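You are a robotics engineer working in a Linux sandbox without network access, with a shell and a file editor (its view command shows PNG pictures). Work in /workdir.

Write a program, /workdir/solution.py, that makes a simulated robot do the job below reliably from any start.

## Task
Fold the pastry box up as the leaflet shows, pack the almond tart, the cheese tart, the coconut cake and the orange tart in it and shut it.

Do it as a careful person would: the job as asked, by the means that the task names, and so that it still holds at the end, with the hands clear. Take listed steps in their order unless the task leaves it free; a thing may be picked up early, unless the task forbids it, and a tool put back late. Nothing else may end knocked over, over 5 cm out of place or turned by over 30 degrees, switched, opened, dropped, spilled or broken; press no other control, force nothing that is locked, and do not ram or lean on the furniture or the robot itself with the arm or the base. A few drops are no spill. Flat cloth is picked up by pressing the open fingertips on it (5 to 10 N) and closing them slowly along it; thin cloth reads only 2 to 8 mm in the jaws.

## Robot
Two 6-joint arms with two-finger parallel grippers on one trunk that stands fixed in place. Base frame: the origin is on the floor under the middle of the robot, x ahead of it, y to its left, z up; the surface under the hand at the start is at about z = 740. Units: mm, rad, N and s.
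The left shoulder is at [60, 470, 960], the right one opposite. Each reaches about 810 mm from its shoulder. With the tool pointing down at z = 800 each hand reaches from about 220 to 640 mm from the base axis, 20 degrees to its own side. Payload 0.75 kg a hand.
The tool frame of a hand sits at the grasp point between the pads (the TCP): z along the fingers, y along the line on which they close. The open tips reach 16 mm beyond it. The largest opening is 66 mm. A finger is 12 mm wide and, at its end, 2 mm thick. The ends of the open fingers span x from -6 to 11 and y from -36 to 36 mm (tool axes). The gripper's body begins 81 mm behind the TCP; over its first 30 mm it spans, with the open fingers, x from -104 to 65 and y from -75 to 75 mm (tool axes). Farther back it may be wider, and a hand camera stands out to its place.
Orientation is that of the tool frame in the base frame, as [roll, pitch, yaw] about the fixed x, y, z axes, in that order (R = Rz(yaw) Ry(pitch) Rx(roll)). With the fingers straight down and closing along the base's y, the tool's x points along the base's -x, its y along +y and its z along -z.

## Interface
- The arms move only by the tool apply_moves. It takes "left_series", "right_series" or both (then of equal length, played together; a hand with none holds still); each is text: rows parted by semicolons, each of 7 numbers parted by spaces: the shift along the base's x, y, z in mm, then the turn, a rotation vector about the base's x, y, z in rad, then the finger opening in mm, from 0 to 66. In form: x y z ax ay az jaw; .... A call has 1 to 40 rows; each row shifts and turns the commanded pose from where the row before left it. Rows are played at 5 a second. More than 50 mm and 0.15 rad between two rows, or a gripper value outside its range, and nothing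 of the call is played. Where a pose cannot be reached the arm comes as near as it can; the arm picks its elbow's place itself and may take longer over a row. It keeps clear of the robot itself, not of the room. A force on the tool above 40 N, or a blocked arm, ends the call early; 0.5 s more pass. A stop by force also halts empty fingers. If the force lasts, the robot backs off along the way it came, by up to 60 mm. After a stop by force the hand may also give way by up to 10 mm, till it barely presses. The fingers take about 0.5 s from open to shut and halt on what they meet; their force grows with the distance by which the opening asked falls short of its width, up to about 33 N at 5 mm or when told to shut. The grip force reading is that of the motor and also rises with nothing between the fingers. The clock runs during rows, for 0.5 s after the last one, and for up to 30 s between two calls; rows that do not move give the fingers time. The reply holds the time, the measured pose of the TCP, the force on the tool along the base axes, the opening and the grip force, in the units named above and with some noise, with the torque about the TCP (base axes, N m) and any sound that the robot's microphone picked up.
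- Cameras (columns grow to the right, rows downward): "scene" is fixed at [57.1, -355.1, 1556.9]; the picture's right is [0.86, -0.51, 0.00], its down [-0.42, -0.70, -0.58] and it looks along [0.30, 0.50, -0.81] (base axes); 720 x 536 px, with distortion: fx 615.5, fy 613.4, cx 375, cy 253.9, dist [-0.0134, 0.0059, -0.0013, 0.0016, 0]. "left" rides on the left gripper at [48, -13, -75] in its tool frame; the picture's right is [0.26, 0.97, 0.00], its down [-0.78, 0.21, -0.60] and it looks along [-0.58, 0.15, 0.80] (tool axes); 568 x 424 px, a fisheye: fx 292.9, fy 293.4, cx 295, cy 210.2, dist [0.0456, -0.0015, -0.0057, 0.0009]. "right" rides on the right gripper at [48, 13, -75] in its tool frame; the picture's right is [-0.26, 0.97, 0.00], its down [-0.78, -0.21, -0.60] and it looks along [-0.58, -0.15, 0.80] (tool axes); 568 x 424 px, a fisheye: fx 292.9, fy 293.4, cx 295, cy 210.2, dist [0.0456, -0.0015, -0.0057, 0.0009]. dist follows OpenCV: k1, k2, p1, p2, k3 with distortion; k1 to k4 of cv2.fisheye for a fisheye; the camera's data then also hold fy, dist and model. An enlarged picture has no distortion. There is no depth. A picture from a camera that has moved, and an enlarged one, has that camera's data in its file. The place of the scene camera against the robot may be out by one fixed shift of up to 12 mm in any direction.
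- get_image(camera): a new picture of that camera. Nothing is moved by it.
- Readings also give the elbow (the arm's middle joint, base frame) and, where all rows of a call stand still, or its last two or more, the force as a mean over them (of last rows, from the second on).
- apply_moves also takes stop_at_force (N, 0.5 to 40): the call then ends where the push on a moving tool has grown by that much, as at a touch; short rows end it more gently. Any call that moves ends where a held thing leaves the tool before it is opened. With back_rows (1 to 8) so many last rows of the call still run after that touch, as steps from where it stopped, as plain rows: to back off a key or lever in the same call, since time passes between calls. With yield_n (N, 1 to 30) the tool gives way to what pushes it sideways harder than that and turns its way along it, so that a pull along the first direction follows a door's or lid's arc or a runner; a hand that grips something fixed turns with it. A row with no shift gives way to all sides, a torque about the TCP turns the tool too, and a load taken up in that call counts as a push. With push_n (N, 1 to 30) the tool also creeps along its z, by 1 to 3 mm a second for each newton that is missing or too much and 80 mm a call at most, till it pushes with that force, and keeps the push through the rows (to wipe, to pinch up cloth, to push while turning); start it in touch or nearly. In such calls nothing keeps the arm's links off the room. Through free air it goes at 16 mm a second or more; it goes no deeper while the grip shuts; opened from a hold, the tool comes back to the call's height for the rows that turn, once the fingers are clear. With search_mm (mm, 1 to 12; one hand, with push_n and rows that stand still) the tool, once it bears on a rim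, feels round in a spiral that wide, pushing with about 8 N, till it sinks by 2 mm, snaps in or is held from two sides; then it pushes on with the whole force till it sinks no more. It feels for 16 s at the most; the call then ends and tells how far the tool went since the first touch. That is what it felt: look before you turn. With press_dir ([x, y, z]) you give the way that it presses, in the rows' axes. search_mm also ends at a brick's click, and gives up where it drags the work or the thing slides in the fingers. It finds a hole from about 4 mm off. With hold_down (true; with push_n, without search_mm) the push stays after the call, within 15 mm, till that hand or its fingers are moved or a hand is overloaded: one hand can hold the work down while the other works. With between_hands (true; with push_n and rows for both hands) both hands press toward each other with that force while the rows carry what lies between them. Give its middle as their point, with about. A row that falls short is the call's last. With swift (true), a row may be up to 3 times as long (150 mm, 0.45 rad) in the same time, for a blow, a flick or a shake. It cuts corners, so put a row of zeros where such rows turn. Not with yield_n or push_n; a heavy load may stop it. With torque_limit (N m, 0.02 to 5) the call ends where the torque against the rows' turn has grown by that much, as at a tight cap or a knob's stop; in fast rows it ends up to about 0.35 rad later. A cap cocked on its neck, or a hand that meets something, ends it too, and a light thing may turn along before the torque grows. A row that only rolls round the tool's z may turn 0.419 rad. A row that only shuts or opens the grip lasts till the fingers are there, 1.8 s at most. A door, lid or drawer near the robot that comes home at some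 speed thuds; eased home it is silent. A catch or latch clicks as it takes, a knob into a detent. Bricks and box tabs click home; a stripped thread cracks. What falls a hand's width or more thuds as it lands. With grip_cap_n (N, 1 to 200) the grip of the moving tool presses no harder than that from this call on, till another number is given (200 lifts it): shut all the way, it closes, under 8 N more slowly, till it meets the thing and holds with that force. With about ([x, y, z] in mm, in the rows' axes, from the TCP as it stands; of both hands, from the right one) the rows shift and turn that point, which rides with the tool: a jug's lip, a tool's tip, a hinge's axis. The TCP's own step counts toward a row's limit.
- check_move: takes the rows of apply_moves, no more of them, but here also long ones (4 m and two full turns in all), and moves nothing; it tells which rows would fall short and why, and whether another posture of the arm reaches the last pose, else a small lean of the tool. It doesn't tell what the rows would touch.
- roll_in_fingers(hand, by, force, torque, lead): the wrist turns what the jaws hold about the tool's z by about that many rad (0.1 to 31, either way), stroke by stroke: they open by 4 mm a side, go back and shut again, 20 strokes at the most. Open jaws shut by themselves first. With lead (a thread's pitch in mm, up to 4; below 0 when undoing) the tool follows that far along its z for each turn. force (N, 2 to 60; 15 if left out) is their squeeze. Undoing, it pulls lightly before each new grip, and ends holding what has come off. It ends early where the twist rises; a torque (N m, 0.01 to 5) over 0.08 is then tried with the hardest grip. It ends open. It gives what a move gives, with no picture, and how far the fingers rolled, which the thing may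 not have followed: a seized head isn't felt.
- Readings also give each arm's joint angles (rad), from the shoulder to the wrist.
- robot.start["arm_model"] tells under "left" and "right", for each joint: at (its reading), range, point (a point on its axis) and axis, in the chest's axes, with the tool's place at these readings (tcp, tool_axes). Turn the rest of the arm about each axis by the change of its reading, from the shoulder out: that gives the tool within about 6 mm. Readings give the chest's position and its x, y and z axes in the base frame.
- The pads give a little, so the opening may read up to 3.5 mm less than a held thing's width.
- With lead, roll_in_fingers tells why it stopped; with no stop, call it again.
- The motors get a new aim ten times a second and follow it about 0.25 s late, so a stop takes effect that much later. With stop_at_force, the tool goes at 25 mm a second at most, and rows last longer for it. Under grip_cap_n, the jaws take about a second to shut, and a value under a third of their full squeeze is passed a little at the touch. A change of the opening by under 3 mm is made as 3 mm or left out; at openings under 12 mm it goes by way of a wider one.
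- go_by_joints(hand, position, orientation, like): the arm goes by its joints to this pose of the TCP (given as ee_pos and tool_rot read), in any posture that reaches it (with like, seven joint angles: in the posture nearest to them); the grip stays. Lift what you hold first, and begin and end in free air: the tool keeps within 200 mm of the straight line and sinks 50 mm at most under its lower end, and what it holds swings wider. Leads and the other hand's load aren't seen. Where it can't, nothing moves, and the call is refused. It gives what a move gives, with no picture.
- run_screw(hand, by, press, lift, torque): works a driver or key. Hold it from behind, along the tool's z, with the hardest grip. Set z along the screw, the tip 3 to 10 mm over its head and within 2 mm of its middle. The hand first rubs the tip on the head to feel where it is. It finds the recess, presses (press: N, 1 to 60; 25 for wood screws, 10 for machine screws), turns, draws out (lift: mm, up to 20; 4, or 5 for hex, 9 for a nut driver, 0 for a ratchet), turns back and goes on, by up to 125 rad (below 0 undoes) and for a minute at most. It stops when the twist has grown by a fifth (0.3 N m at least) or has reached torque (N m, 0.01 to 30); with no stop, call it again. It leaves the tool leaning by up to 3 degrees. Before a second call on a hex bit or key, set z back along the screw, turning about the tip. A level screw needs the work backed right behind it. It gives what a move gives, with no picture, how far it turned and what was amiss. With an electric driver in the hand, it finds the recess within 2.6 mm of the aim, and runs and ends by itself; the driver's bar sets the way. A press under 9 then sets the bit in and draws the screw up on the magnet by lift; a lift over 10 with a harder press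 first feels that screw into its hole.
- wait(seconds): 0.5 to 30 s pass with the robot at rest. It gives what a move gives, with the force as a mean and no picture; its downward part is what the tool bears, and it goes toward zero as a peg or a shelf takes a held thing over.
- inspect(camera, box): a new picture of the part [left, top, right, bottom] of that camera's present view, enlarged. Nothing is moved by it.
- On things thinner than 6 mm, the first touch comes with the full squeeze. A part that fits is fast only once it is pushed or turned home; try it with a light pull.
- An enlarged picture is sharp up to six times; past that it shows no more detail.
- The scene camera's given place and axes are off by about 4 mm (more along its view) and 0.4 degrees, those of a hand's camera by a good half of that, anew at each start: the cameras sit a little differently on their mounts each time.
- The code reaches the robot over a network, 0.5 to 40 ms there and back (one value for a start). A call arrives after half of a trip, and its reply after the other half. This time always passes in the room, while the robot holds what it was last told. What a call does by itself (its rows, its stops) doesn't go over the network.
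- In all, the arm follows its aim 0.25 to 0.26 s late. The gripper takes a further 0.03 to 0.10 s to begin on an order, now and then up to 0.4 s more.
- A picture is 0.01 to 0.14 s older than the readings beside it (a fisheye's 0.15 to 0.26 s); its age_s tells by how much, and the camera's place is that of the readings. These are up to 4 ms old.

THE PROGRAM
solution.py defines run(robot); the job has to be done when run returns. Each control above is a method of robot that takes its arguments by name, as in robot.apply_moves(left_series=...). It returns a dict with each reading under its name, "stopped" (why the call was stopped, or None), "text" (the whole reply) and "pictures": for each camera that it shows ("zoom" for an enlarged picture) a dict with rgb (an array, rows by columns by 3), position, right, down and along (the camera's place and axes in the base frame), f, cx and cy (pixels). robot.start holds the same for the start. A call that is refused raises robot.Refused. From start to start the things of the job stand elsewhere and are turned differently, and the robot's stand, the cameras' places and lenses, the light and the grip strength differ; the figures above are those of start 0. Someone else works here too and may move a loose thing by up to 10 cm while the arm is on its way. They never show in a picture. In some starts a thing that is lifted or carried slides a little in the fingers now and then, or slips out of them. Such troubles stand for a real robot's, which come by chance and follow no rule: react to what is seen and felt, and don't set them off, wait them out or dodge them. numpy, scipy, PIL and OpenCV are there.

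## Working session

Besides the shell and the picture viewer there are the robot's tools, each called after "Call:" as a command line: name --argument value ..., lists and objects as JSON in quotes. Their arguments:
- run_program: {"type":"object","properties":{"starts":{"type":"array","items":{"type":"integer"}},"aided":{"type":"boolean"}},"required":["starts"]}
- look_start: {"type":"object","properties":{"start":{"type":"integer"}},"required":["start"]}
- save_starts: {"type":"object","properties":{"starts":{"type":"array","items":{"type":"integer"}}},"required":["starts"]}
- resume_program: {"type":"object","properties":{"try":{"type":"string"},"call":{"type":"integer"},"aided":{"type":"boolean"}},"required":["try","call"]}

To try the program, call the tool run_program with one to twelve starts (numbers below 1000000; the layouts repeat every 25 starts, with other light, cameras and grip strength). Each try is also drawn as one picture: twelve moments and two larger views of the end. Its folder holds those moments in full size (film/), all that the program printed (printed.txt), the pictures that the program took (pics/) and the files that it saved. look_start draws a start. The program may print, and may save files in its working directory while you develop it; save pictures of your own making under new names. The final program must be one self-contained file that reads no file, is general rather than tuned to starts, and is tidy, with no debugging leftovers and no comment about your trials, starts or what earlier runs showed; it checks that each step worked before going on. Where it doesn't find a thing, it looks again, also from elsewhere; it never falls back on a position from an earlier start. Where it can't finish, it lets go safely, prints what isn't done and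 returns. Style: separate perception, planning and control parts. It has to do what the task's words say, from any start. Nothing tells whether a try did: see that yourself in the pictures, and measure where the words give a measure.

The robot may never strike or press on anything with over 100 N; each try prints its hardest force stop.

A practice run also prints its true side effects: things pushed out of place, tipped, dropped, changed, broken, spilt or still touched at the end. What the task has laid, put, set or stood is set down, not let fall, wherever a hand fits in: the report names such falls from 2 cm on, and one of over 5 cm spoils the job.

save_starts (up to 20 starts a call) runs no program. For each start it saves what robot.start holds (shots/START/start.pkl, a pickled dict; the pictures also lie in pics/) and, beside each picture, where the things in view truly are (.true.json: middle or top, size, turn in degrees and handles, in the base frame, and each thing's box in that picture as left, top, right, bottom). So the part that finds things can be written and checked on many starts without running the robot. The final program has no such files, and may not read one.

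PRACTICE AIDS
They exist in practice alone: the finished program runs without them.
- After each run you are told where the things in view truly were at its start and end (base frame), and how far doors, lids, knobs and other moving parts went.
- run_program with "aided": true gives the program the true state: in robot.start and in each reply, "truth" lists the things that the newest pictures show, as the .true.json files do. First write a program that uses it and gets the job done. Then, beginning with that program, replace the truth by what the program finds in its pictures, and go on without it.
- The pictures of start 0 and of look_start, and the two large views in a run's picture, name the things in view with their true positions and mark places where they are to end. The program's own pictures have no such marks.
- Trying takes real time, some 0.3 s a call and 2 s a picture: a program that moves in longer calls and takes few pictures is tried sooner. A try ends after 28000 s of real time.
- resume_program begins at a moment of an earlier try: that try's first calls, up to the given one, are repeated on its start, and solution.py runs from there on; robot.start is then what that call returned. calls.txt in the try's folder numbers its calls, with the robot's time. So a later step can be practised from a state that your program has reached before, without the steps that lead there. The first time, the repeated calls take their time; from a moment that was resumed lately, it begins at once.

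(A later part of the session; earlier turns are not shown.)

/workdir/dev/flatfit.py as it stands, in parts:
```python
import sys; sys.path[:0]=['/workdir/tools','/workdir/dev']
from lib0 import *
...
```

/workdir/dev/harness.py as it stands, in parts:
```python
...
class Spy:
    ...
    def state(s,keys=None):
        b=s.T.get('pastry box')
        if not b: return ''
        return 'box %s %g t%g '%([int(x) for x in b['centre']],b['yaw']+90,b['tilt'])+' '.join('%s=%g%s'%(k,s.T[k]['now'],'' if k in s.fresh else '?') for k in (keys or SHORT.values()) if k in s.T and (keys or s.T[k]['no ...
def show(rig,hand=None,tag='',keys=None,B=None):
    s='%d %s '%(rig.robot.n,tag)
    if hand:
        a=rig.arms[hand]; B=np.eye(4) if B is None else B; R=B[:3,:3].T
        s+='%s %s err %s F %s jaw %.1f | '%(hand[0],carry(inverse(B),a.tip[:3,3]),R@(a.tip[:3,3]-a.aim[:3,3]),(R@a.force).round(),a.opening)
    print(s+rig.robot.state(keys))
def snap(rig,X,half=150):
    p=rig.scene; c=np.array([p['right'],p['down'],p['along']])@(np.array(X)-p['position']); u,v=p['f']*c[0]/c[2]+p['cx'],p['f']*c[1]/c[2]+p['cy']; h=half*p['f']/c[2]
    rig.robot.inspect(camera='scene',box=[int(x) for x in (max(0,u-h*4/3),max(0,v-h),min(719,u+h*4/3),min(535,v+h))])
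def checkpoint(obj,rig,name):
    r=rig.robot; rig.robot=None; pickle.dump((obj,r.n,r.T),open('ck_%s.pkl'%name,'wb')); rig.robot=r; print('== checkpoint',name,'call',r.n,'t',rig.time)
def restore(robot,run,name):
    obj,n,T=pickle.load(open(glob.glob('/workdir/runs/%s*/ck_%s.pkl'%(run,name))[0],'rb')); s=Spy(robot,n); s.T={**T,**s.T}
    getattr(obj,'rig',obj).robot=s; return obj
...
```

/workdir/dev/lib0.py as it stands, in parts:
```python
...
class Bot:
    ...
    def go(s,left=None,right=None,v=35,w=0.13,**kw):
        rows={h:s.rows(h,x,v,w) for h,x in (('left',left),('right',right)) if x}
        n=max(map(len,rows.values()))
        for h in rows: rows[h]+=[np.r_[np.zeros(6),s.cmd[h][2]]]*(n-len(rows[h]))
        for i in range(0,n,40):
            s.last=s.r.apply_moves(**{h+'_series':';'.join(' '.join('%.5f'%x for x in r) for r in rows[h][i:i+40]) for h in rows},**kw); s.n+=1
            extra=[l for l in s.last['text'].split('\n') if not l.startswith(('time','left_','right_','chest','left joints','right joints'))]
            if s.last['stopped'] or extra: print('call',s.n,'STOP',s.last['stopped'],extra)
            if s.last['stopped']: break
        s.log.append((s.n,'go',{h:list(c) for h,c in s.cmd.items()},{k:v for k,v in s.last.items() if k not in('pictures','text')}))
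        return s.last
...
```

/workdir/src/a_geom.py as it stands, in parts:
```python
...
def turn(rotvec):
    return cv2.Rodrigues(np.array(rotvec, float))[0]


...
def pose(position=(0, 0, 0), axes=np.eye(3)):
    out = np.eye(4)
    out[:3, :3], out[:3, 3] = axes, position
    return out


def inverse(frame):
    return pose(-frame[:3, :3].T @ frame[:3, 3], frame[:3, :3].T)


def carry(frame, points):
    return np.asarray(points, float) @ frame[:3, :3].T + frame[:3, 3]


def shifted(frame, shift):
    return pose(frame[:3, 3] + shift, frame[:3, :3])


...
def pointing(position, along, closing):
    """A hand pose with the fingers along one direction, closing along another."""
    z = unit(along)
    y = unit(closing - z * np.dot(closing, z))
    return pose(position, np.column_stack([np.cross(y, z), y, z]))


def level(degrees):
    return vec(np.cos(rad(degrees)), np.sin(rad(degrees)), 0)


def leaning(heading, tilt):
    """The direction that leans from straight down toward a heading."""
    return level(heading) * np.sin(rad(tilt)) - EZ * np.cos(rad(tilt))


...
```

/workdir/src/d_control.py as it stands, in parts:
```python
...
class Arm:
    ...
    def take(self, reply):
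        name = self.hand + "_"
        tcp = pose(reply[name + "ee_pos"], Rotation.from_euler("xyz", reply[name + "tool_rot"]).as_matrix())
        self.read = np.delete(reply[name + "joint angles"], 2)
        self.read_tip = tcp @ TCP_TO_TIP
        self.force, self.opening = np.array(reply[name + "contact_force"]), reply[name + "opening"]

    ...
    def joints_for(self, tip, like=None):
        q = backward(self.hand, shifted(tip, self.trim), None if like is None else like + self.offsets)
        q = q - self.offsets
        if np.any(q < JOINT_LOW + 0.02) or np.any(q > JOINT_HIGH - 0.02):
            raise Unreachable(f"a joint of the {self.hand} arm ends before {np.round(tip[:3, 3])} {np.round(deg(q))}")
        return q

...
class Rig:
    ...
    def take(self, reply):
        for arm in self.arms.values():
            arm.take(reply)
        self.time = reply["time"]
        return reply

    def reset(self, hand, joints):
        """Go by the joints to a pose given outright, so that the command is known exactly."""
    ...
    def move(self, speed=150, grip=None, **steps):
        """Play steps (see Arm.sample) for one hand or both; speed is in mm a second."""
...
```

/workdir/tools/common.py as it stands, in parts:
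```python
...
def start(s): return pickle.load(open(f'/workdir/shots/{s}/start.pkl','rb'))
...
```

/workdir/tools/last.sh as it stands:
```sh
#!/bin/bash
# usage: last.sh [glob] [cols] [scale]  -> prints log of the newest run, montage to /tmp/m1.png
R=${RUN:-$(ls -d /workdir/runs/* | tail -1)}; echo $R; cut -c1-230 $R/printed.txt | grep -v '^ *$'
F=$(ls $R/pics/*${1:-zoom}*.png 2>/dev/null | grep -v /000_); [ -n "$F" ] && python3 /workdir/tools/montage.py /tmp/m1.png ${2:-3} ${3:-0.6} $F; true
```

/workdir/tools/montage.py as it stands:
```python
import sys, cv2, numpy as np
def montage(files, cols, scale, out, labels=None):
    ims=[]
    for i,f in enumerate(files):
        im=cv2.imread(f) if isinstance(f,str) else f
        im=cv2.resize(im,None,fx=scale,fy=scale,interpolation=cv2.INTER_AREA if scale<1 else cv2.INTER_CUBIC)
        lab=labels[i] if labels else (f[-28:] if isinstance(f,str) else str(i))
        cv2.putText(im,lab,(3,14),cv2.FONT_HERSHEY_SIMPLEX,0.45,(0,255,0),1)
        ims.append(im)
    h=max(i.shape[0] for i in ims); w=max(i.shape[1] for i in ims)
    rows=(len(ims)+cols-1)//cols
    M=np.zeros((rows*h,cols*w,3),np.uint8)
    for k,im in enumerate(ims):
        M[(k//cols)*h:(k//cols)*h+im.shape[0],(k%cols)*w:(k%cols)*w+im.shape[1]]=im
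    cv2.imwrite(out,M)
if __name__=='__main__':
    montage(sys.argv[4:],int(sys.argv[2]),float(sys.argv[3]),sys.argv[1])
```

Call:
resume_program --try "007_start3" --call 25 --aided true

```text
start 3: the program ran to its end; ended at 51 s after 32 calls; force stops 0; side effects: pastry box is still touched; picture: runs/008_start3/film.png
truly, at the start (base frame, mm): pastry box middle [356.0, 138.0, 741.0], turned -75.0 degrees; almond tart middle [341.0, -297.0, 755.0], turned 82.0 degrees; pastry box inside top [360.0, 139.0, 743.0], turned -75.0 degrees; cheese tart middle [430.0, -310.0, 755.0], turned 122.0 degrees; coconut cake middle [355.0, -198.0, 755.0], turned 162.0 degrees; orange tart middle [444.0, -211.0, 755.0], turned -158.0 degrees; small baking tray middle [392.0, -254.0, 745.0], turned -8.0 degrees; red staff t-shirt middle [438.0, -487.0, 784.0], its own corners (two of the hem, then the upper outer ends) [[429.0, -393.0, 744.0], [457.0, -497.0, 742.0], [308.0, -406.0, 752.0], [497.0, -417.0, 741.0]], the middle of its top edge [405.0, -598.0, 745.0], 12% lying open; pastry box right front ear middle [293.0, -3.0, 741.0], turned to -0.0 degrees (shut 90.0, open 0.0); pastry box front wall middle [262.0, 113.0, 741.0], turned to 0.0 degrees (shut 90.0, open 0.0); pastry box right outer wall middle [387.0, 18.0, 741.0], turned to 0.0 degrees (shut 90.0, open 0.0); pastry box right wall top middle [396.0, -15.0, 741.0], turned to 0.0 degrees (shut 90.0, open 0.0); pastry box right inner wall middle [404.0, -47.0, 741.0], turned to 0.0 degrees (shut 90.0, open 0.0); pastry box right back ear middle [479.0, 46.0, 741.0], turned to 0.0 degrees (shut 90.0, open 0.0); pastry box left front ear middle [233.0, 229.0, 741.0], turned to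 -0.0 degrees (shut 90.0, open 0.0); pastry box back wall middle [450.0, 162.0, 741.0], turned to -0.0 degrees (shut 90.0, open 0.0)
truly, at the end (base frame, mm): pastry box middle [359.0, 134.0, 741.0], turned -75.0 degrees; almond tart middle [341.0, -297.0, 755.0], turned 82.0 degrees; pastry box inside top [362.0, 135.0, 743.0], turned -75.0 degrees; cheese tart middle [430.0, -310.0, 755.0], turned 122.0 degrees; coconut cake middle [355.0, -198.0, 755.0], turned 162.0 degrees; orange tart middle [444.0, -211.0, 755.0], turned -158.0 degrees; pastry box right front ear middle [296.0, -6.0, 742.0], turned to 0.0 degrees (shut 90.0, open 0.0); pastry box front wall middle [265.0, 110.0, 741.0], turned to 0.0 degrees (shut 90.0, open 0.0); pastry box back wall middle [453.0, 159.0, 741.0], turned to 0.0 degrees (shut 90.0, open 0.0); pastry box right outer wall middle [390.0, 14.0, 741.0], turned to 0.0 degrees (shut 90.0, open 0.0); pastry box right wall top middle [399.0, -18.0, 741.0], turned to -0.0 degrees (shut 90.0, open 0.0); pastry box left outer wall middle [327.0, 254.0, 742.0], turned to 0.0 degrees (shut 90.0, open 0.0); pastry box right inner wall middle [407.0, -51.0, 742.0], turned to -0.0 degrees (shut 90.0, open 0.0); pastry box left front ear middle [236.0, 226.0, 742.0], turned to 0.0 degrees (shut 90.0, open 0.0); pastry box left wall top middle [318.0, 287.0, 742.0], turned to -0.0 degrees (shut 90.0, open 0.0); pastry box left back ear middle [421.0, 274.0, 742.0], turned to 0.0 degrees (shut 90.0, open 0.0)
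truly, parts that move: pastry box right front ear turns from 90 (shut) to 0 (open) degrees: -0 at the start, -0 to 5.9 on the way, 0 at the end; pastry box front wall turns from 90 (shut) to 0 (open) degrees: 0 at the start, 0 to 0 on the way, 0 at the end; pastry box right outer wall turns from 90 (shut) to 0 (open) degrees: 0 at the start, 0 to 0 on the way, 0 at the end; pastry box right wall top turns from 90 (shut) to 0 (open) degrees: 0 at the start, 0 to 0 on the way, -0 at the end; pastry box right inner wall turns from 90 (shut) to 0 (open) degrees: 0 at the start, 0 to 0 on the way, -0 at the end; pastry box right back ear turns from 90 (shut) to 0 (open) degrees: 0 at the start, 0 to 0 on the way, 0 at the end; pastry box left front ear turns from 90 (shut) to 0 (open) degrees: -0 at the start, -0 to -0 on the way, 0 at the end; pastry box back wall turns from 90 (shut) to 0 (open) degrees: -0 at the start, -0 to -0 on the way, 0 at the end
```

```bash
cd /workdir; tools/last.sh zoom 4 0.5
```

```text
/workdir/runs/008_start3
tilt 48
27 down [ -89.9 -161.4   -0. ] 59.8 box [358, 135, 741] 15 t0 RF=0 F=0
28 push [ -84.  -150.7    0.1] 59.8 box [358, 135, 741] 15 t0 RF=0 F=0
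29 3 [ -90.3 -150.3    0.7] 60.1 box [358, 135, 741] 15 t0 RF=0 F=0
30 6 [ -92.  -148.3    4.2] 60.0 box [358, 135, 741] 15 t0 RF=-0 F=0
31 9 [ -93.1 -147.3    7.7] 60.0 box [358, 135, 741] 15 t0 RF=-0 F=0
33 off [ -93.5 -169.3   29. ] 60.0 box [358, 135, 741] 15 t0 RF=-0 F=0
tilt 30
35 down [ -91.1 -159.8   -0.8] 60.0 box [358, 135, 741] 15 t0 RF=-0 F=0
36 push [ -90.3 -150.7   -1. ] 60.8 box [358, 135, 741] 15 t0 RF=0 F=0
37 3 [ -92.2 -150.8    2.5] 60.0 box [358, 135, 741] 15 t0 RF=0 F=0
38 6 [ -92.1 -149.5    5.2] 60.0 box [358, 135, 741] 15 t0 RF=0 F=0
39 9 [ -93.2 -150.8    7.4] 60.0 box [358, 135, 741] 15 t0 RF=0 F=0
41 off [ -93.  -171.    29.2] 60.0 box [358, 135, 741] 15 t0 RF=0 F=0
tilt 15
43 down [ -92.1 -160.    -1.1] 60.0 box [358, 134, 741] 15 t0 RF=0 F=0
44 push [ -90.6 -151.4   -2. ] 61.2 box [358, 134, 741] 15 t0 RF=0 F=0
45 3 [ -90.8 -151.7    0.4] 60.3 box [358, 134, 741] 15 t0 RF=2.2 F=0
46 6 [ -90.8 -151.4    4.7] 60.1 box [358, 134, 741] 15 t0 RF=5.9 F=0
47 9 [ -91.2 -148.     7.7] 60.0 box [358, 134, 741] 15 t0 RF=0.6 F=0
49 off [ -91.5 -170.5   29.1] 60.0 box [358, 134, 741] 15 t0 RF=0.6 F=0
tilt 0
51 down [ -92.  -159.7    0.2] 59.7 box [359, 134, 741] 15 t0 RF=-0 F=-0
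52 push [ -88.8 -147.     0.7] 59.5 box [359, 134, 741] 15 t0 RF=0 F=0
53 3 [ -91.6 -148.9    2.9] 60.0 box [359, 134, 741] 15 t0 RF=0 F=0
54 6 [ -91.9 -148.9    5.8] 60.0 box [359, 134, 741] 15 t0 RF=0 F=0
55 9 [ -91.2 -148.1    9.6] 60.0 box [359, 134, 741] 15 t0 RF=0 F=0
57 off [ -91.5 -170.4   30. ] 60.0 box [359, 134, 741] 15 t0 RF=0 F=0
== checkpoint c call 57 t 50.7
```

```bash
cd /workdir; cat > solution.py <<'E'
import sys; sys.path.insert(0,'/workdir/dev')
from harness import *
@guarded
def run(robot):
    rig=restore(robot,'007','b')
    L,R=rig.arms['left'],rig.arms['right']
    B=pose([357.1,133.8,740],turn(EZ*rad(14.8)))
    def spat(x,y,z,tilt=30,jaw=66): return B@pointing([x,y,z],leaning(90,tilt),EY)@pose([0,jaw/2,0])
    def rep(tag): print(rig.robot.n,tag,carry(inverse(B)@R.tip,[0,-R.opening/2,0]),R.opening,rig.robot.last.get('right_finger_force'),rig.robot.state(['RF','F']))
    for tilt,cap,hs in ((12,3,(6,12,20,30)),(12,6,(6,12,20,30)),(12,6,(25,35)),(12,10,(25,35))):
        print('tilt',tilt,cap)
        rig.move(right=[shifted(R.aim,EZ*12),(spat(-92,-165,15,tilt),66)],speed=100)
        rig.move(right=[spat(-92,-155,-3,tilt)],speed=30); rep('down')
        rig.move(right=[0,0,0],grip=cap); rep('push')
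        rig.robot.inspect(camera='right',box=[150,120,270,210])
        for z in hs:
            rig.move(right=[spat(-92,-155,z,tilt)],speed=60); rep(z)
            if R.opening<5: break
        rig.robot.get_image(camera='right')
        rig.move(right=[66,spat(-92,-170,50,tilt)],speed=60); rep('off')
        if rig.robot.T['RF']['now']>2: break
    checkpoint(rig,rig,'c')
E
```

```text
(no output)
```

Call:
resume_program --try "007_start3" --call 25 --aided true

```text
start 3: the program ran to its end; ended at 36 s after 10 calls; force stops 0; side effects: pastry box is still touched; picture: runs/009_start3/film.png
truly, at the start (base frame, mm): pastry box middle [356.0, 138.0, 741.0], turned -75.0 degrees; almond tart middle [341.0, -297.0, 755.0], turned 82.0 degrees; pastry box inside top [360.0, 139.0, 743.0], turned -75.0 degrees; cheese tart middle [430.0, -310.0, 755.0], turned 122.0 degrees; coconut cake middle [355.0, -198.0, 755.0], turned 162.0 degrees; orange tart middle [444.0, -211.0, 755.0], turned -158.0 degrees; small baking tray middle [392.0, -254.0, 745.0], turned -8.0 degrees; red staff t-shirt middle [438.0, -487.0, 784.0], its own corners (two of the hem, then the upper outer ends) [[429.0, -393.0, 744.0], [457.0, -497.0, 742.0], [308.0, -406.0, 752.0], [497.0, -417.0, 741.0]], the middle of its top edge [405.0, -598.0, 745.0], 12% lying open; pastry box right front ear middle [293.0, -3.0, 741.0], turned to -0.0 degrees (shut 90.0, open 0.0); pastry box front wall middle [262.0, 113.0, 741.0], turned to 0.0 degrees (shut 90.0, open 0.0); pastry box right outer wall middle [387.0, 18.0, 741.0], turned to 0.0 degrees (shut 90.0, open 0.0); pastry box right wall top middle [396.0, -15.0, 741.0], turned to 0.0 degrees (shut 90.0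, open 0.0); pastry box right inner wall middle [404.0, -47.0, 741.0], turned to 0.0 degrees (shut 90.0, open 0.0); pastry box right back ear middle [479.0, 46.0, 741.0], turned to 0.0 degrees (shut 90.0, open 0.0); pastry box left front ear middle [233.0, 229.0, 741.0], turned to -0.0 degrees (shut 90.0, open 0.0); pastry box back wall middle [450.0, 162.0, 741.0], turned to -0.0 degrees (shut 90.0, open 0.0)
truly, at the end (base frame, mm): pastry box middle [358.0, 135.0, 741.0], turned -75.0 degrees; almond tart middle [341.0, -297.0, 755.0], turned 82.0 degrees; pastry box inside top [362.0, 136.0, 743.0], turned -75.0 degrees; cheese tart middle [430.0, -310.0, 755.0], turned 122.0 degrees; coconut cake middle [355.0, -198.0, 755.0], turned 162.0 degrees; orange tart middle [444.0, -211.0, 755.0], turned -158.0 degrees; pastry box right front ear middle [296.0, -5.0, 743.0], turned to 2.3 degrees (shut 90.0, open 0.0); pastry box front wall middle [265.0, 110.0, 742.0], turned to 0.4 degrees (shut 90.0, open 0.0); pastry box back wall middle [452.0, 160.0, 741.0], turned to 0.0 degrees (shut 90.0, open 0.0); pastry box left outer wall middle [327.0, 255.0, 742.0], turned to 0.0 degrees (shut 90.0, open 0.0); pastry box right wall top middle [398.0, -18.0, 742.0], turned to -0.0 degrees (shut 90.0, open 0.0); pastry box right outer wall middle [390.0, 15.0, 741.0], turned to 0.0 degrees (shut 90.0, open 0.0); pastry box right inner wall middle [407.0, -50.0, 742.0], turned to -0.0 degrees (shut 90.0, open 0.0); pastry box left front ear middle [235.0, 226.0, 742.0], turned to 0.0 degrees (shut 90.0, open 0.0); pastry box left wall top middle [318.0, 288.0, 742.0], turned to -0.0 degrees (shut 90.0, open 0.0); pastry box left back ear middle [420.0, 275.0, 742.0],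 turned to 0.0 degrees (shut 90.0, open 0.0)
truly, parts that move: pastry box right front ear turns from 90 (shut) to 0 (open) degrees: -0 at the start, -0 to 14.5 on the way, 2.3 at the end; pastry box front wall turns from 90 (shut) to 0 (open) degrees: 0 at the start, 0 to 0.4 on the way, 0.4 at the end; pastry box right outer wall turns from 90 (shut) to 0 (open) degrees: 0 at the start, 0 to 0 on the way, 0 at the end; pastry box right wall top turns from 90 (shut) to 0 (open) degrees: 0 at the start, 0 to 0 on the way, -0 at the end; pastry box right inner wall turns from 90 (shut) to 0 (open) degrees: 0 at the start, 0 to 0 on the way, -0 at the end; pastry box right back ear turns from 90 (shut) to 0 (open) degrees: 0 at the start, 0 to 0 on the way, 0 at the end; pastry box left front ear turns from 90 (shut) to 0 (open) degrees: -0 at the start, -0 to -0 on the way, 0 at the end; pastry box back wall turns from 90 (shut) to 0 (open) degrees: -0 at the start, -0 to -0 on the way, 0 at the end
```

```bash
cd /workdir; tools/last.sh _ 4 0.6
```

```text
/workdir/runs/009_start3
tilt 12 3
27 down [ -92.4 -155.5   -2.1] 65.8 0.6 box [358, 135, 741] 15 t0 RF=0 F=0
28 push [ -91.  -150.7   -2. ] 50.9 2.5 box [358, 135, 741] 15 t0 RF=-0 F=0
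30 6 [ -90.6 -150.1    8.6] 44.9 1.7 box [358, 135, 741] 15 t0 RF=9.5 F=0.1
31 12 [ -90.3 -148.7   14.1] 41.5 2.6 box [358, 135, 741] 15 t0 RF=14.5 F=0.4
32 20 [ -93.  -135.9   28.1] 27.8 0.1 box [358, 135, 741] 15 t0 RF=2.3 F=0.4
33 30 [ -92.8 -129.8   38.7] 15.8 0.1 box [358, 135, 741] 15 t0 RF=2.3 F=0.4
35 off [ -92.4 -172.2   49.2] 65.8 0.1 box [358, 135, 741] 15 t0 RF=2.3 F=0.4
== checkpoint c call 35 t 36.3
```

View /tmp/m1.png

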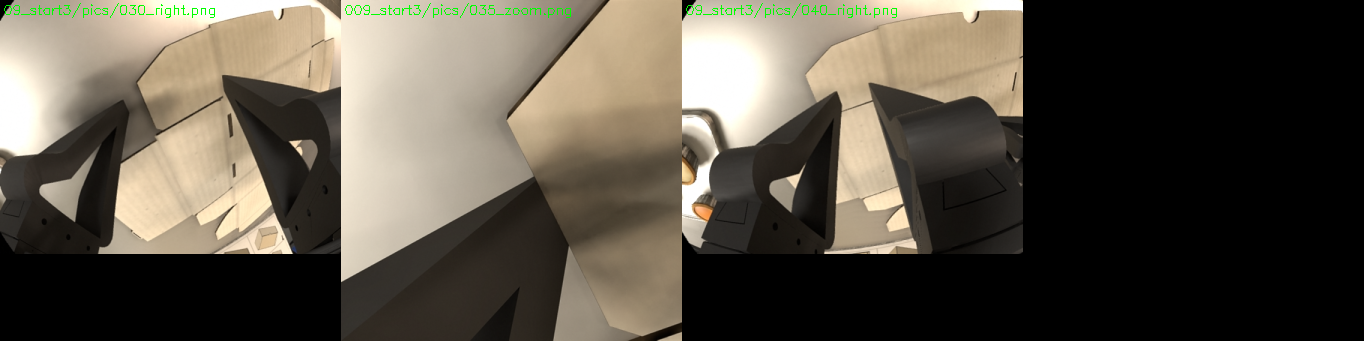

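```bash
cd /workdir; cat > solution.py <<'E'
import sys; sys.path.insert(0,'/workdir/dev')
from harness import *
@guarded
def run(robot):
    rig=restore(robot,'009','c')
    L,R=rig.arms['left'],rig.arms['right']
    B=pose([357.1,133.8,740],turn(EZ*rad(14.8)))
    def spat(x,y,z,tilt=30,jaw=66): return B@pointing([x,y,z],leaning(90,tilt),EY)@pose([0,jaw/2,0])
    def rep(tag): print(rig.robot.n,tag,carry(inverse(B)@R.tip,[0,-R.opening/2,0]),R.opening,rig.robot.state(['RF','F']))
    rig.move(right=[spat(-92,-165,15,40),spat(-92,-160,-1,40)],speed=60); rep('down')
    rig.move(right=[spat(-92,-140,0,40)],speed=30); rep('in')
    def arc(a,r=45,t=40): return spat(-95,-90-r*np.cos(rad(a))-2*np.sin(rad(a)),r*np.sin(rad(a))-2*np.cos(rad(a))+1.5,t)
    last=5
    for a in (20,35,50,70,90,110,130):
        rig.move(right=[arc(x) for x in np.linspace(last,a,6)],speed=80); rep('at %d'%a)
        last=max(5,a-70)
        rig.move(right=[arc(x) for x in np.linspace(a,last,6)],speed=80); rep('  back %d'%last)
    for i in range(3): rig.take(rig.robot.wait(seconds=5)); rep('wait')
    rig.move(right=[arc(x) for x in np.linspace(last,a,6)],speed=80); rep('at %d'%a)
    rig.take(rig.robot.wait(seconds=15)); rep('wait')
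    rig.move(right=[arc(x) for x in np.linspace(a,20,6)],speed=80); rep('  back %d'%20)
    rig.robot.get_image(camera='right')
    checkpoint(rig,rig,'c')
E
```

```text
(no output)
```

Call:
resume_program --try "009_start3" --call 35 --aided true

```text
start 3: the program ran to its end; ended at 101 s after 23 calls; force stops 0; side effects: pastry box is still touched; picture: runs/010_start3/film.png
truly, at the start (base frame, mm): pastry box middle [356.0, 138.0, 741.0], turned -75.0 degrees; almond tart middle [341.0, -297.0, 755.0], turned 82.0 degrees; pastry box inside top [360.0, 139.0, 743.0], turned -75.0 degrees; cheese tart middle [430.0, -310.0, 755.0], turned 122.0 degrees; coconut cake middle [355.0, -198.0, 755.0], turned 162.0 degrees; orange tart middle [444.0, -211.0, 755.0], turned -158.0 degrees; small baking tray middle [392.0, -254.0, 745.0], turned -8.0 degrees; red staff t-shirt middle [438.0, -487.0, 784.0], its own corners (two of the hem, then the upper outer ends) [[429.0, -393.0, 744.0], [457.0, -497.0, 742.0], [308.0, -406.0, 752.0], [497.0, -417.0, 741.0]], the middle of its top edge [405.0, -598.0, 745.0], 12% lying open; pastry box right front ear middle [293.0, -3.0, 741.0], turned to -0.0 degrees (shut 90.0, open 0.0); pastry box front wall middle [262.0, 113.0, 741.0], turned to 0.0 degrees (shut 90.0, open 0.0); pastry box right outer wall middle [387.0, 18.0, 741.0], turned to 0.0 degrees (shut 90.0, open 0.0); pastry box right wall top middle [396.0, -15.0, 741.0], turned to 0.0 degrees (shut 90.0, open 0.0); pastry box right inner wall middle [404.0, -47.0, 741.0], turned to 0.0 degrees (shut 90.0, open 0.0); pastry box right back ear middle [479.0, 46.0, 741.0], turned to 0.0 degrees (shut 90.0, open 0.0); pastry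 box left front ear middle [233.0, 229.0, 741.0], turned to -0.0 degrees (shut 90.0, open 0.0); pastry box back wall middle [450.0, 162.0, 741.0], turned to -0.0 degrees (shut 90.0, open 0.0)
truly, at the end (base frame, mm): pastry box middle [359.0, 134.0, 741.0], turned -75.0 degrees; pastry box inside top [363.0, 135.0, 743.0], turned -75.0 degrees; cheese tart middle [430.0, -310.0, 755.0], turned 122.0 degrees; orange tart middle [444.0, -211.0, 755.0], turned -158.0 degrees; pastry box right front ear middle [291.0, 15.0, 770.0], turned to 74.6 degrees (shut 90.0, open 0.0); pastry box front wall middle [266.0, 109.0, 741.0], turned to 0.0 degrees (shut 90.0, open 0.0); pastry box back wall middle [453.0, 158.0, 741.0], turned to 0.0 degrees (shut 90.0, open 0.0); pastry box left outer wall middle [328.0, 254.0, 742.0], turned to 0.0 degrees (shut 90.0, open 0.0); pastry box right outer wall middle [391.0, 14.0, 741.0], turned to 0.0 degrees (shut 90.0, open 0.0); pastry box right wall top middle [399.0, -19.0, 741.0], turned to -0.0 degrees (shut 90.0, open 0.0); pastry box right inner wall middle [408.0, -51.0, 742.0], turned to -0.0 degrees (shut 90.0, open 0.0); pastry box left front ear middle [236.0, 225.0, 741.0], turned to 0.0 degrees (shut 90.0, open 0.0); pastry box left wall top middle [319.0, 286.0, 742.0], turned to -0.0 degrees (shut 90.0, open 0.0); pastry box left back ear middle [421.0, 274.0, 742.0], turned to 0.0 degrees (shut 90.0, open 0.0); pastry box right back ear middle [482.0, 42.0, 742.0], turned to 0.0 degrees (shut 90.0, open 0.0); pastry box left inner wall middle [311.0, 319.0, 742.0], turned to -0.0 degrees (shut 90.0, open 0.0)
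truly, parts that move: pastry box right front ear turns from 90 (shut) to 0 (open) degrees: -0 at the start, -0 to 126.4 on the way, 74.6 at the end; pastry box front wall turns from 90 (shut) to 0 (open) degrees: 0 at the start, 0 to 0.8 on the way, 0 at the end; pastry box right outer wall turns from 90 (shut) to 0 (open) degrees: 0 at the start, 0 to 0 on the way, 0 at the end; pastry box right wall top turns from 90 (shut) to 0 (open) degrees: 0 at the start, 0 to 0 on the way, -0 at the end; pastry box right inner wall turns from 90 (shut) to 0 (open) degrees: 0 at the start, 0 to 0 on the way, -0 at the end; pastry box right back ear turns from 90 (shut) to 0 (open) degrees: 0 at the start, 0 to 0 on the way, 0 at the end; pastry box left front ear turns from 90 (shut) to 0 (open) degrees: -0 at the start, -0 to -0 on the way, 0 at the end; pastry box back wall turns from 90 (shut) to 0 (open) degrees: -0 at the start, -0 to -0 on the way, 0 at the end
```

```bash
cd /workdir; tools/last.sh _ 4 0.6; head -3 runs/009*/calls.txt; tail -2 runs/009*/calls.txt
```

```text
/workdir/runs/010_start3
36 down [ -91.8 -158.8   -0.3] 65.8 box [358, 135, 741] 15 t0 RF=2.3 F=0.4
37 in [ -88.8 -144.4    0.3] 66.0 box [358, 135, 741] 15 t0 RF=8.4 F=0.4
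38 at 20 [ -92.8 -136.4   14. ] 66.0 box [358, 135, 741] 15 t0 RF=23.9 F=0.2
39   back 5 [ -93.8 -137.7    2.5] 65.8 box [358, 135, 741] 15 t0 RF=14.7 F=0.2
40 at 35 [ -94.1 -130.8   24.3] 65.8 box [358, 135, 741] 15 t0 RF=34.6 F=0.7
41   back 5 [ -94.4 -136.5    4. ] 65.8 box [358, 135, 741] 15 t0 RF=16.5 F=0.7
42 at 50 [ -94.8 -122.1   32.2] 65.8 box [358, 134, 741] 15 t0 RF=46.3 F=0.7
43   back 5 [ -95.1 -135.3    3.3] 65.8 box [358, 134, 741] 15 t0 RF=20.5 F=0.7
44 at 70 [ -94.  -110.1   41.5] 66.0 box [359, 134, 741] 15 t0 RF=64.5 F=0.8
45   back 5 [ -94.5 -135.7    3.8] 65.8 box [359, 134, 741] 15 t0 RF=30.2 F=0.2
46 at 90 [-93.5 -95.5  44.9] 65.8 box [359, 134, 741] 15 t0 RF=83.2 F=0.1
47   back 20 [ -95.5 -134.7   14.7] 65.8 box [359, 134, 741] 15 t0 RF=39.9 F=0
48 at 110 [-93.5 -78.1  44.4] 65.8 box [359, 134, 741] 15 t0 RF=105.4 F=0.4
49   back 40 [ -95.3 -124.7   28.8] 65.8 box [359, 134, 741] 15 t0 RF=51.8 F=0.4
50 at 130 [-91.6 -63.9  37. ] 65.8 box [359, 134, 741] 15 t0 RF=125.8 F=0.4
51   back 60 [ -93.9 -115.2   39.5] 65.8 box [359, 134, 741] 15 t0 RF=63 F=0
52 wait [ -93.7 -115.6   40.4] 65.8 box [359, 134, 741] 15 t0 RF=62.9 F=0
53 wait [ -93.7 -115.7   41.2] 65.8 box [359, 134, 741] 15 t0 RF=62.9 F=0
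54 wait [ -93.4 -115.5   41.9] 65.8 box [359, 134, 741] 15 t0 RF=62.9 F=0
55 at 130 [-93.1 -65.2  37.7] 65.8 box [359, 134, 741] 15 t0 RF=124.2 F=0
56 wait [-92.2 -63.5  36.8] 65.8 box [359, 134, 741] 15 t0 RF=126.4 F=0
57   back 20 [ -94.6 -131.7   13.9] 65.8 box [359, 134, 741] 15 t0 RF=74.6 F=0
== checkpoint c call 58 t 101.3
1 1.9 s go_by_joints
2 3.4 s go_by_joints
3 4.9 s apply_moves
34 34.1 s get_image
35 36.3 s apply_moves
```

```bash
cd /workdir; cat > solution.py <<'E'
import sys; sys.path.insert(0,'/workdir/dev')
from harness import *
@guarded
def run(robot):
    rig=restore(robot,'009','c')
    L,R=rig.arms['left'],rig.arms['right']
    B=pose([357.1,133.8,740],turn(EZ*rad(14.8)))
    def spat(x,y,z,tilt=30,jaw=66): return B@pointing([x,y,z],leaning(90,tilt),EY)@pose([0,jaw/2,0])
    def rep(tag): print(rig.time,tag,rig.robot.T['RF']['now'],end=' | ')
    rig.move(right=[spat(-92,-165,15,40),spat(-92,-160,-1,40)],speed=60); rep('down')
    rig.move(right=[spat(-92,-140,0,40)],speed=30); rep('in')
    def arc(a,r=45,t=40): return spat(-95,-90-r*np.cos(rad(a))-2*np.sin(rad(a)),r*np.sin(rad(a))-2*np.cos(rad(a))+1.5,t)
    last=5
    for a,w in [(110,0),(110,0),(110,0),(110,0),(110,3),(110,6),(110,10),(110,20),(110,30),(135,0),(135,10),(155,0)]:
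        rig.move(right=[arc(x) for x in np.linspace(last,a,6)],speed=120); rep('at %d'%a)
        if w: rig.take(rig.robot.wait(seconds=w)); rep('wait %d'%w)
        last=35
        rig.move(right=[arc(x) for x in np.linspace(a,last,6)],speed=120); rep('  back %d'%last); print()
    rig.take(rig.robot.wait(seconds=20)); rep('wait')
E
```

```text
(no output)
```

Call:
resume_program --try "009_start3" --call 35 --aided true

```text
start 3: the program ran to its end; ended at 185 s after 33 calls; force stops 0; side effects: pastry box is still touched; picture: runs/011_start3/film.png
truly, at the start (base frame, mm): pastry box middle [356.0, 138.0, 741.0], turned -75.0 degrees; almond tart middle [341.0, -297.0, 755.0], turned 82.0 degrees; pastry box inside top [360.0, 139.0, 743.0], turned -75.0 degrees; cheese tart middle [430.0, -310.0, 755.0], turned 122.0 degrees; coconut cake middle [355.0, -198.0, 755.0], turned 162.0 degrees; orange tart middle [444.0, -211.0, 755.0], turned -158.0 degrees; small baking tray middle [392.0, -254.0, 745.0], turned -8.0 degrees; red staff t-shirt middle [438.0, -487.0, 784.0], its own corners (two of the hem, then the upper outer ends) [[429.0, -393.0, 744.0], [457.0, -497.0, 742.0], [308.0, -406.0, 752.0], [497.0, -417.0, 741.0]], the middle of its top edge [405.0, -598.0, 745.0], 12% lying open; pastry box right front ear middle [293.0, -3.0, 741.0], turned to -0.0 degrees (shut 90.0, open 0.0); pastry box front wall middle [262.0, 113.0, 741.0], turned to 0.0 degrees (shut 90.0, open 0.0); pastry box right outer wall middle [387.0, 18.0, 741.0], turned to 0.0 degrees (shut 90.0, open 0.0); pastry box right wall top middle [396.0, -15.0, 741.0], turned to 0.0 degrees (shut 90.0, open 0.0); pastry box right inner wall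 middle [404.0, -47.0, 741.0], turned to 0.0 degrees (shut 90.0, open 0.0); pastry box right back ear middle [479.0, 46.0, 741.0], turned to 0.0 degrees (shut 90.0, open 0.0); pastry box left front ear middle [233.0, 229.0, 741.0], turned to -0.0 degrees (shut 90.0, open 0.0); pastry box back wall middle [450.0, 162.0, 741.0], turned to -0.0 degrees (shut 90.0, open 0.0)
truly, at the end (base frame, mm): pastry box middle [360.0, 133.0, 741.0], turned -75.0 degrees; pastry box inside top [364.0, 134.0, 743.0], turned -75.0 degrees; cheese tart middle [430.0, -310.0, 755.0], turned 122.0 degrees; orange tart middle [444.0, -211.0, 755.0], turned -158.0 degrees; pastry box right front ear middle [291.0, 18.0, 771.0], turned to 82.0 degrees (shut 90.0, open 0.0); pastry box front wall middle [266.0, 109.0, 741.0], turned to 0.0 degrees (shut 90.0, open 0.0); pastry box back wall middle [454.0, 158.0, 741.0], turned to 0.0 degrees (shut 90.0, open 0.0); pastry box left outer wall middle [328.0, 253.0, 742.0], turned to 0.0 degrees (shut 90.0, open 0.0); pastry box right outer wall middle [391.0, 13.0, 741.0], turned to 0.0 degrees (shut 90.0, open 0.0); pastry box right wall top middle [400.0, -20.0, 741.0], turned to -0.0 degrees (shut 90.0, open 0.0); pastry box right inner wall middle [408.0, -52.0, 741.0], turned to -0.0 degrees (shut 90.0, open 0.0); pastry box left front ear middle [237.0, 225.0, 741.0], turned to 0.0 degrees (shut 90.0, open 0.0); pastry box left wall top middle [320.0, 286.0, 742.0], turned to -0.0 degrees (shut 90.0, open 0.0); pastry box left back ear middle [422.0, 273.0, 741.0], turned to 0.0 degrees (shut 90.0, open 0.0); pastry box right back ear middle [483.0, 41.0, 742.0], turned to 0.0 degrees (shut 90.0, open 0.0); pastry box left inner wall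 middle [312.0, 318.0, 742.0], turned to -0.0 degrees (shut 90.0, open 0.0)
truly, parts that move: pastry box right front ear turns from 90 (shut) to 0 (open) degrees: -0 at the start, -0 to 151 on the way, 82 at the end; pastry box front wall turns from 90 (shut) to 0 (open) degrees: 0 at the start, 0 to 0.4 on the way, 0 at the end; pastry box right outer wall turns from 90 (shut) to 0 (open) degrees: 0 at the start, 0 to 0 on the way, 0 at the end; pastry box right wall top turns from 90 (shut) to 0 (open) degrees: 0 at the start, 0 to 0 on the way, -0 at the end; pastry box right inner wall turns from 90 (shut) to 0 (open) degrees: 0 at the start, 0 to 0 on the way, -0 at the end; pastry box right back ear turns from 90 (shut) to 0 (open) degrees: 0 at the start, 0 to 0 on the way, 0 at the end; pastry box left front ear turns from 90 (shut) to 0 (open) degrees: -0 at the start, -0 to -0 on the way, 0 at the end; pastry box back wall turns from 90 (shut) to 0 (open) degrees: -0 at the start, -0 to -0 on the way, 0 at the end
```

```bash
cd /workdir; tools/last.sh xx 4 0.6
```

```text
/workdir/runs/011_start3
38.8 down 2.3 | 40.2 in 8.4 | 41.9 at 110 105.5 | 43.6   back 35 51.8 | 
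45.4 at 110 104.0 | 47.1   back 35 53.8 | 
48.9 at 110 106.3 | 50.6   back 35 56.0 | 
52.3 at 110 104.6 | 54.1   back 35 57.0 | 
55.8 at 110 103.5 | 59.4 wait 3 104.1 | 61.1   back 35 59.1 | 
62.8 at 110 104.6 | 69.4 wait 6 105.8 | 71.1   back 35 61.2 | 
72.8 at 110 106.0 | 83.4 wait 10 107.3 | 85.1   back 35 62.7 | 
86.8 at 110 104.4 | 107.4 wait 20 106.3 | 109.1   back 35 62.7 | 
110.8 at 110 104.5 | 141.4 wait 30 106.9 | 143.1   back 35 62.7 | 
144.9 at 135 130.3 | 146.6   back 35 67.6 | 
148.3 at 135 130.1 | 158.9 wait 10 132.2 | 160.6   back 35 78.1 | 
162.3 at 155 151.0 | 164.1   back 35 82.0 | 
184.6 wait 82.0 |                                                                                                                                                                                                                     
```

```bash
cd /workdir
cat > solution.py <<'E'
import sys; sys.path.insert(0,'/workdir/dev')
from harness import *
@guarded
def run(robot):
    rig=Rig(Spy(robot)); rig.scene={k:v for k,v in robot.start['pictures']['scene'].items() if k!='rgb'}
    L,R=rig.arms['left'],rig.arms['right']
    L.offsets=rad([-0.53,0.11,0.01,1.07,0.64,-5.33]); R.offsets=rad([1.48,1.15,-1.44,-4.2,0.43,3.17])
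    B=pose([355.6,137.5,740],turn(EZ*rad(14.8)))
    hold=lambda z: B@pointing([0,-140,z],leaning(60,25),-level(-30))
    rig.reset('right',R.joints_for(hold(150)))
    def spat(x,y,z,tilt=12,jaw=66,yaw=0,lean=0,corner=0):
        T=pointing([0,0,0],leaning(-90,tilt),EY)
        return B@pose([x,y,z],turn(EZ*rad(yaw))@turn(EY*rad(lean)))@T@pose([corner,-jaw/2,0])
    rig.reset('left',L.joints_for(spat(210,140,120)))
    rig.move(right=[(hold(15),0)],left=[(spat(210,142,15),66)])
    rig.move(right=[hold(-7)],speed=30); show(rig,'right',B=B)
    snap(rig,carry(B,[150,0,0]),170)
    checkpoint(rig,rig,'a')
    K=['B','lid','Lw']
    def rep(tag): print(rig.robot.n,tag,carry(inverse(B)@L.tip,[0,L.opening/2,0]),L.opening,rig.robot.state(K))
    for cap,y0,y1,ln in ((4,0,-25,12),(8,0,-25,12),(4,10,-25,20)):
        print(cap,y0,y1,ln)
        rig.move(left=[(spat(210,142,15,yaw=y0),66),spat(210,139,-3,yaw=y0)],speed=40); rep('down')
        rig.move(left=[0,0],grip=cap); rep('push'); j=L.opening; y=139-(66-j)/2; z=(66-j)/2*.2
        rig.move(left=[spat(210,y,z+8,jaw=j,yaw=y0)],speed=100); rep('lift')
        rig.move(left=[spat(210,y,z+8,jaw=j,yaw=y0,lean=ln)],speed=100); rep('lean')
        rig.move(left=[spat(210,y,z+8,jaw=j,yaw=y1,lean=ln)],speed=100); rep('yaw')
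        rig.robot.get_image(camera='left')
        rig.move(left=[0,0]); rep('wait')
        if 2<L.opening<30: break
        rig.move(left=[66,spat(210,150,30)])
    checkpoint(rig,rig,'b')
E
```

```text
(no output)
```

Call:
run_program --starts '[3]' --aided true

```text
start 3: the program ran to its end; ended at 50 s after 29 calls; force stops 0; side effects: pastry box right side is still touched; picture: runs/012_start3/film.png
truly, at the start (base frame, mm): pastry box middle [356.0, 138.0, 741.0], turned -75.0 degrees; almond tart middle [341.0, -297.0, 755.0], turned 82.0 degrees; pastry box inside top [360.0, 139.0, 743.0], turned -75.0 degrees; cheese tart middle [430.0, -310.0, 755.0], turned 122.0 degrees; coconut cake middle [355.0, -198.0, 755.0], turned 162.0 degrees; orange tart middle [444.0, -211.0, 755.0], turned -158.0 degrees; small baking tray middle [392.0, -254.0, 745.0], turned -8.0 degrees; red staff t-shirt middle [438.0, -487.0, 784.0], its own corners (two of the hem, then the upper outer ends) [[429.0, -393.0, 744.0], [457.0, -497.0, 742.0], [308.0, -406.0, 752.0], [497.0, -417.0, 741.0]], the middle of its top edge [405.0, -598.0, 745.0], 12% lying open; pastry box right front ear middle [293.0, -3.0, 741.0], turned to -0.0 degrees (shut 90.0, open 0.0); pastry box front wall middle [262.0, 113.0, 741.0], turned to 0.0 degrees (shut 90.0, open 0.0); pastry box right outer wall middle [387.0, 18.0, 741.0], turned to 0.0 degrees (shut 90.0, open 0.0); pastry box right wall top middle [396.0, -15.0, 741.0], turned to 0.0 degrees (shut 90.0, open 0.0); pastry box right inner wall middle [404.0, -47.0, 741.0], turned to 0.0 degrees (shut 90.0, open 0.0); pastry box right back ear middle [479.0, 46.0, 741.0], turned to 0.0 degrees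 (shut 90.0, open 0.0); pastry box left front ear middle [233.0, 229.0, 741.0], turned to -0.0 degrees (shut 90.0, open 0.0); pastry box back wall middle [450.0, 162.0, 741.0], turned to -0.0 degrees (shut 90.0, open 0.0)
truly, at the end (base frame, mm): pastry box middle [381.0, 146.0, 741.0], turned -82.0 degrees; pastry box inside top [385.0, 147.0, 743.0], turned -82.0 degrees; cheese tart middle [430.0, -310.0, 755.0], turned 122.0 degrees; orange tart middle [444.0, -211.0, 755.0], turned -158.0 degrees; pastry box right wall top middle [402.0, -10.0, 741.0], turned to 0.2 degrees (shut 90.0, open 0.0); pastry box right outer wall middle [397.0, 23.0, 741.0], turned to -0.0 degrees (shut 90.0, open 0.0); pastry box right inner wall middle [407.0, -43.0, 742.0], turned to -0.0 degrees (shut 90.0, open 0.0); pastry box left lid wing middle [559.0, 276.0, 742.0], turned to 0.2 degrees (shut 90.0, open 0.0); pastry box left back ear middle [459.0, 278.0, 742.0], turned to 0.0 degrees (shut 90.0, open 0.0); pastry box right front ear middle [302.0, 14.0, 742.0], turned to 0.4 degrees (shut 90.0, open 0.0); pastry box right back ear middle [492.0, 40.0, 742.0], turned to 0.4 degrees (shut 90.0, open 0.0); pastry box lid middle [571.0, 172.0, 741.0], turned to 0.0 degrees (shut 90.0, open 0.0); pastry box back wall middle [477.0, 159.0, 741.0], turned to -0.0 degrees (shut 90.0, open 0.0); pastry box front wall middle [285.0, 133.0, 742.0], turned to 0.0 degrees (shut 90.0, open 0.0); pastry box left outer wall middle [364.0, 269.0, 741.0], turned to -0.0 degrees (shut 90.0, open 0.0); pastry box left wall top middle [359.0, 302.0, 741.0], turned to 0.0 degrees (shut 90.0, open 0.0)
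truly, parts that move: pastry box right front ear turns from 90 (shut) to 0 (open) degrees: -0 at the start, -0 to 0.4 on the way, 0.4 at the end; pastry box front wall turns from 90 (shut) to 0 (open) degrees: 0 at the start, 0 to 0 on the way, 0 at the end; pastry box right outer wall turns from 90 (shut) to 0 (open) degrees: 0 at the start, 0 to 0 on the way, -0 at the end; pastry box right wall top turns from 90 (shut) to 0 (open) degrees: 0 at the start, 0 to 0.2 on the way, 0.2 at the end; pastry box right inner wall turns from 90 (shut) to 0 (open) degrees: 0 at the start, 0 to 0 on the way, -0 at the end; pastry box right back ear turns from 90 (shut) to 0 (open) degrees: 0 at the start, 0 to 0.4 on the way, 0.4 at the end; pastry box left front ear turns from 90 (shut) to 0 (open) degrees: -0 at the start, -0 to -0 on the way, -0 at the end; pastry box back wall turns from 90 (shut) to 0 (open) degrees: -0 at the start, -0 to -0 on the way, -0 at the end
```

```bash
cd /workdir; tools/last.sh _ 4 0.7
```

```text
/workdir/runs/012_start3
4  r [   4.  -135.6    3.1] err [ 4.   4.4 10.1] F [-11.  -9.  14.] jaw 0.0 | box [359, 143, 742] 15 t0 Rt=0.1
== checkpoint a call 5 t 6.0
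4 0 -25 12
6 down [211.9 139.    1.3] 66.0 box [359, 143, 742] 15 t0 B=0 lid=-0 Lw=-0
7 push [222.8 130.9   2.1] 19.5 box [366, 144, 741] 13 t0 B=-0 lid=0 Lw=0.4
8 lift [211.9 104.9  17.2] 0.0 box [366, 144, 742] 13 t0 B=-0 lid=0 Lw=0.5
9 lean [209.5 108.3  14.1] 0.0 box [366, 144, 742] 13 t0 B=-0 lid=0 Lw=0.5
10 yaw [205.9 107.2  14.4] 0.0 box [366, 144, 742] 13 t0 B=-0 lid=0 Lw=0.5
12 wait [206.  107.3  14.4] 0.0 box [366, 145, 742] 13 t0 B=-0 lid=0 Lw=0.5
8 0 -25 12
14 down [210.1 139.8  -0.6] 66.0 box [366, 145, 741] 13 t0 B=-0 lid=0 Lw=0.5
15 push [211.  103.4   3.7] 0.0 box [376, 145, 742] 9 t0 B=0 lid=-0 Lw=0.8
16 lift [210.8 104.6  16.8] 0.0 box [376, 145, 741] 9 t0 B=0 lid=-0 Lw=0.8
17 lean [209.5 107.3  15.1] 0.0 box [376, 145, 741] 9 t0 B=0 lid=-0 Lw=0.8
18 yaw [209.9 106.5  14.3] 0.0 box [376, 145, 741] 9 t0 B=0 lid=-0 Lw=0.8
20 wait [210.2 106.8  13.9] 0.0 box [376, 145, 741] 9 t0 B=0 lid=-0 Lw=0.8
4 10 -25 20
22 down [211.  139.6  -0.8] 66.0 box [376, 145, 741] 9 t0 B=0 lid=-0 Lw=0.8
23 push [219.1 106.1   3.2] 0.1 box [381, 146, 742] 8 t0 B=-0 lid=0 Lw=0.2
24 lift [210.4 106.   13.2] 0.1 box [381, 146, 742] 8 t0 B=-0 lid=0 Lw=0.2
25 lean [210.4 106.   14.7] 0.1 box [381, 146, 742] 8 t0 B=-0 lid=0 Lw=0.2
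26 yaw [210.1 105.6  14. ] 0.1 box [381, 146, 741] 8 t0 B=-0 lid=0 Lw=0.2
28 wait [210.5 105.7  13.9] 0.1 box [381, 146, 741] 8 t0 B=-0 lid=0 Lw=0.2
== checkpoint b call 29 t 50.0
```

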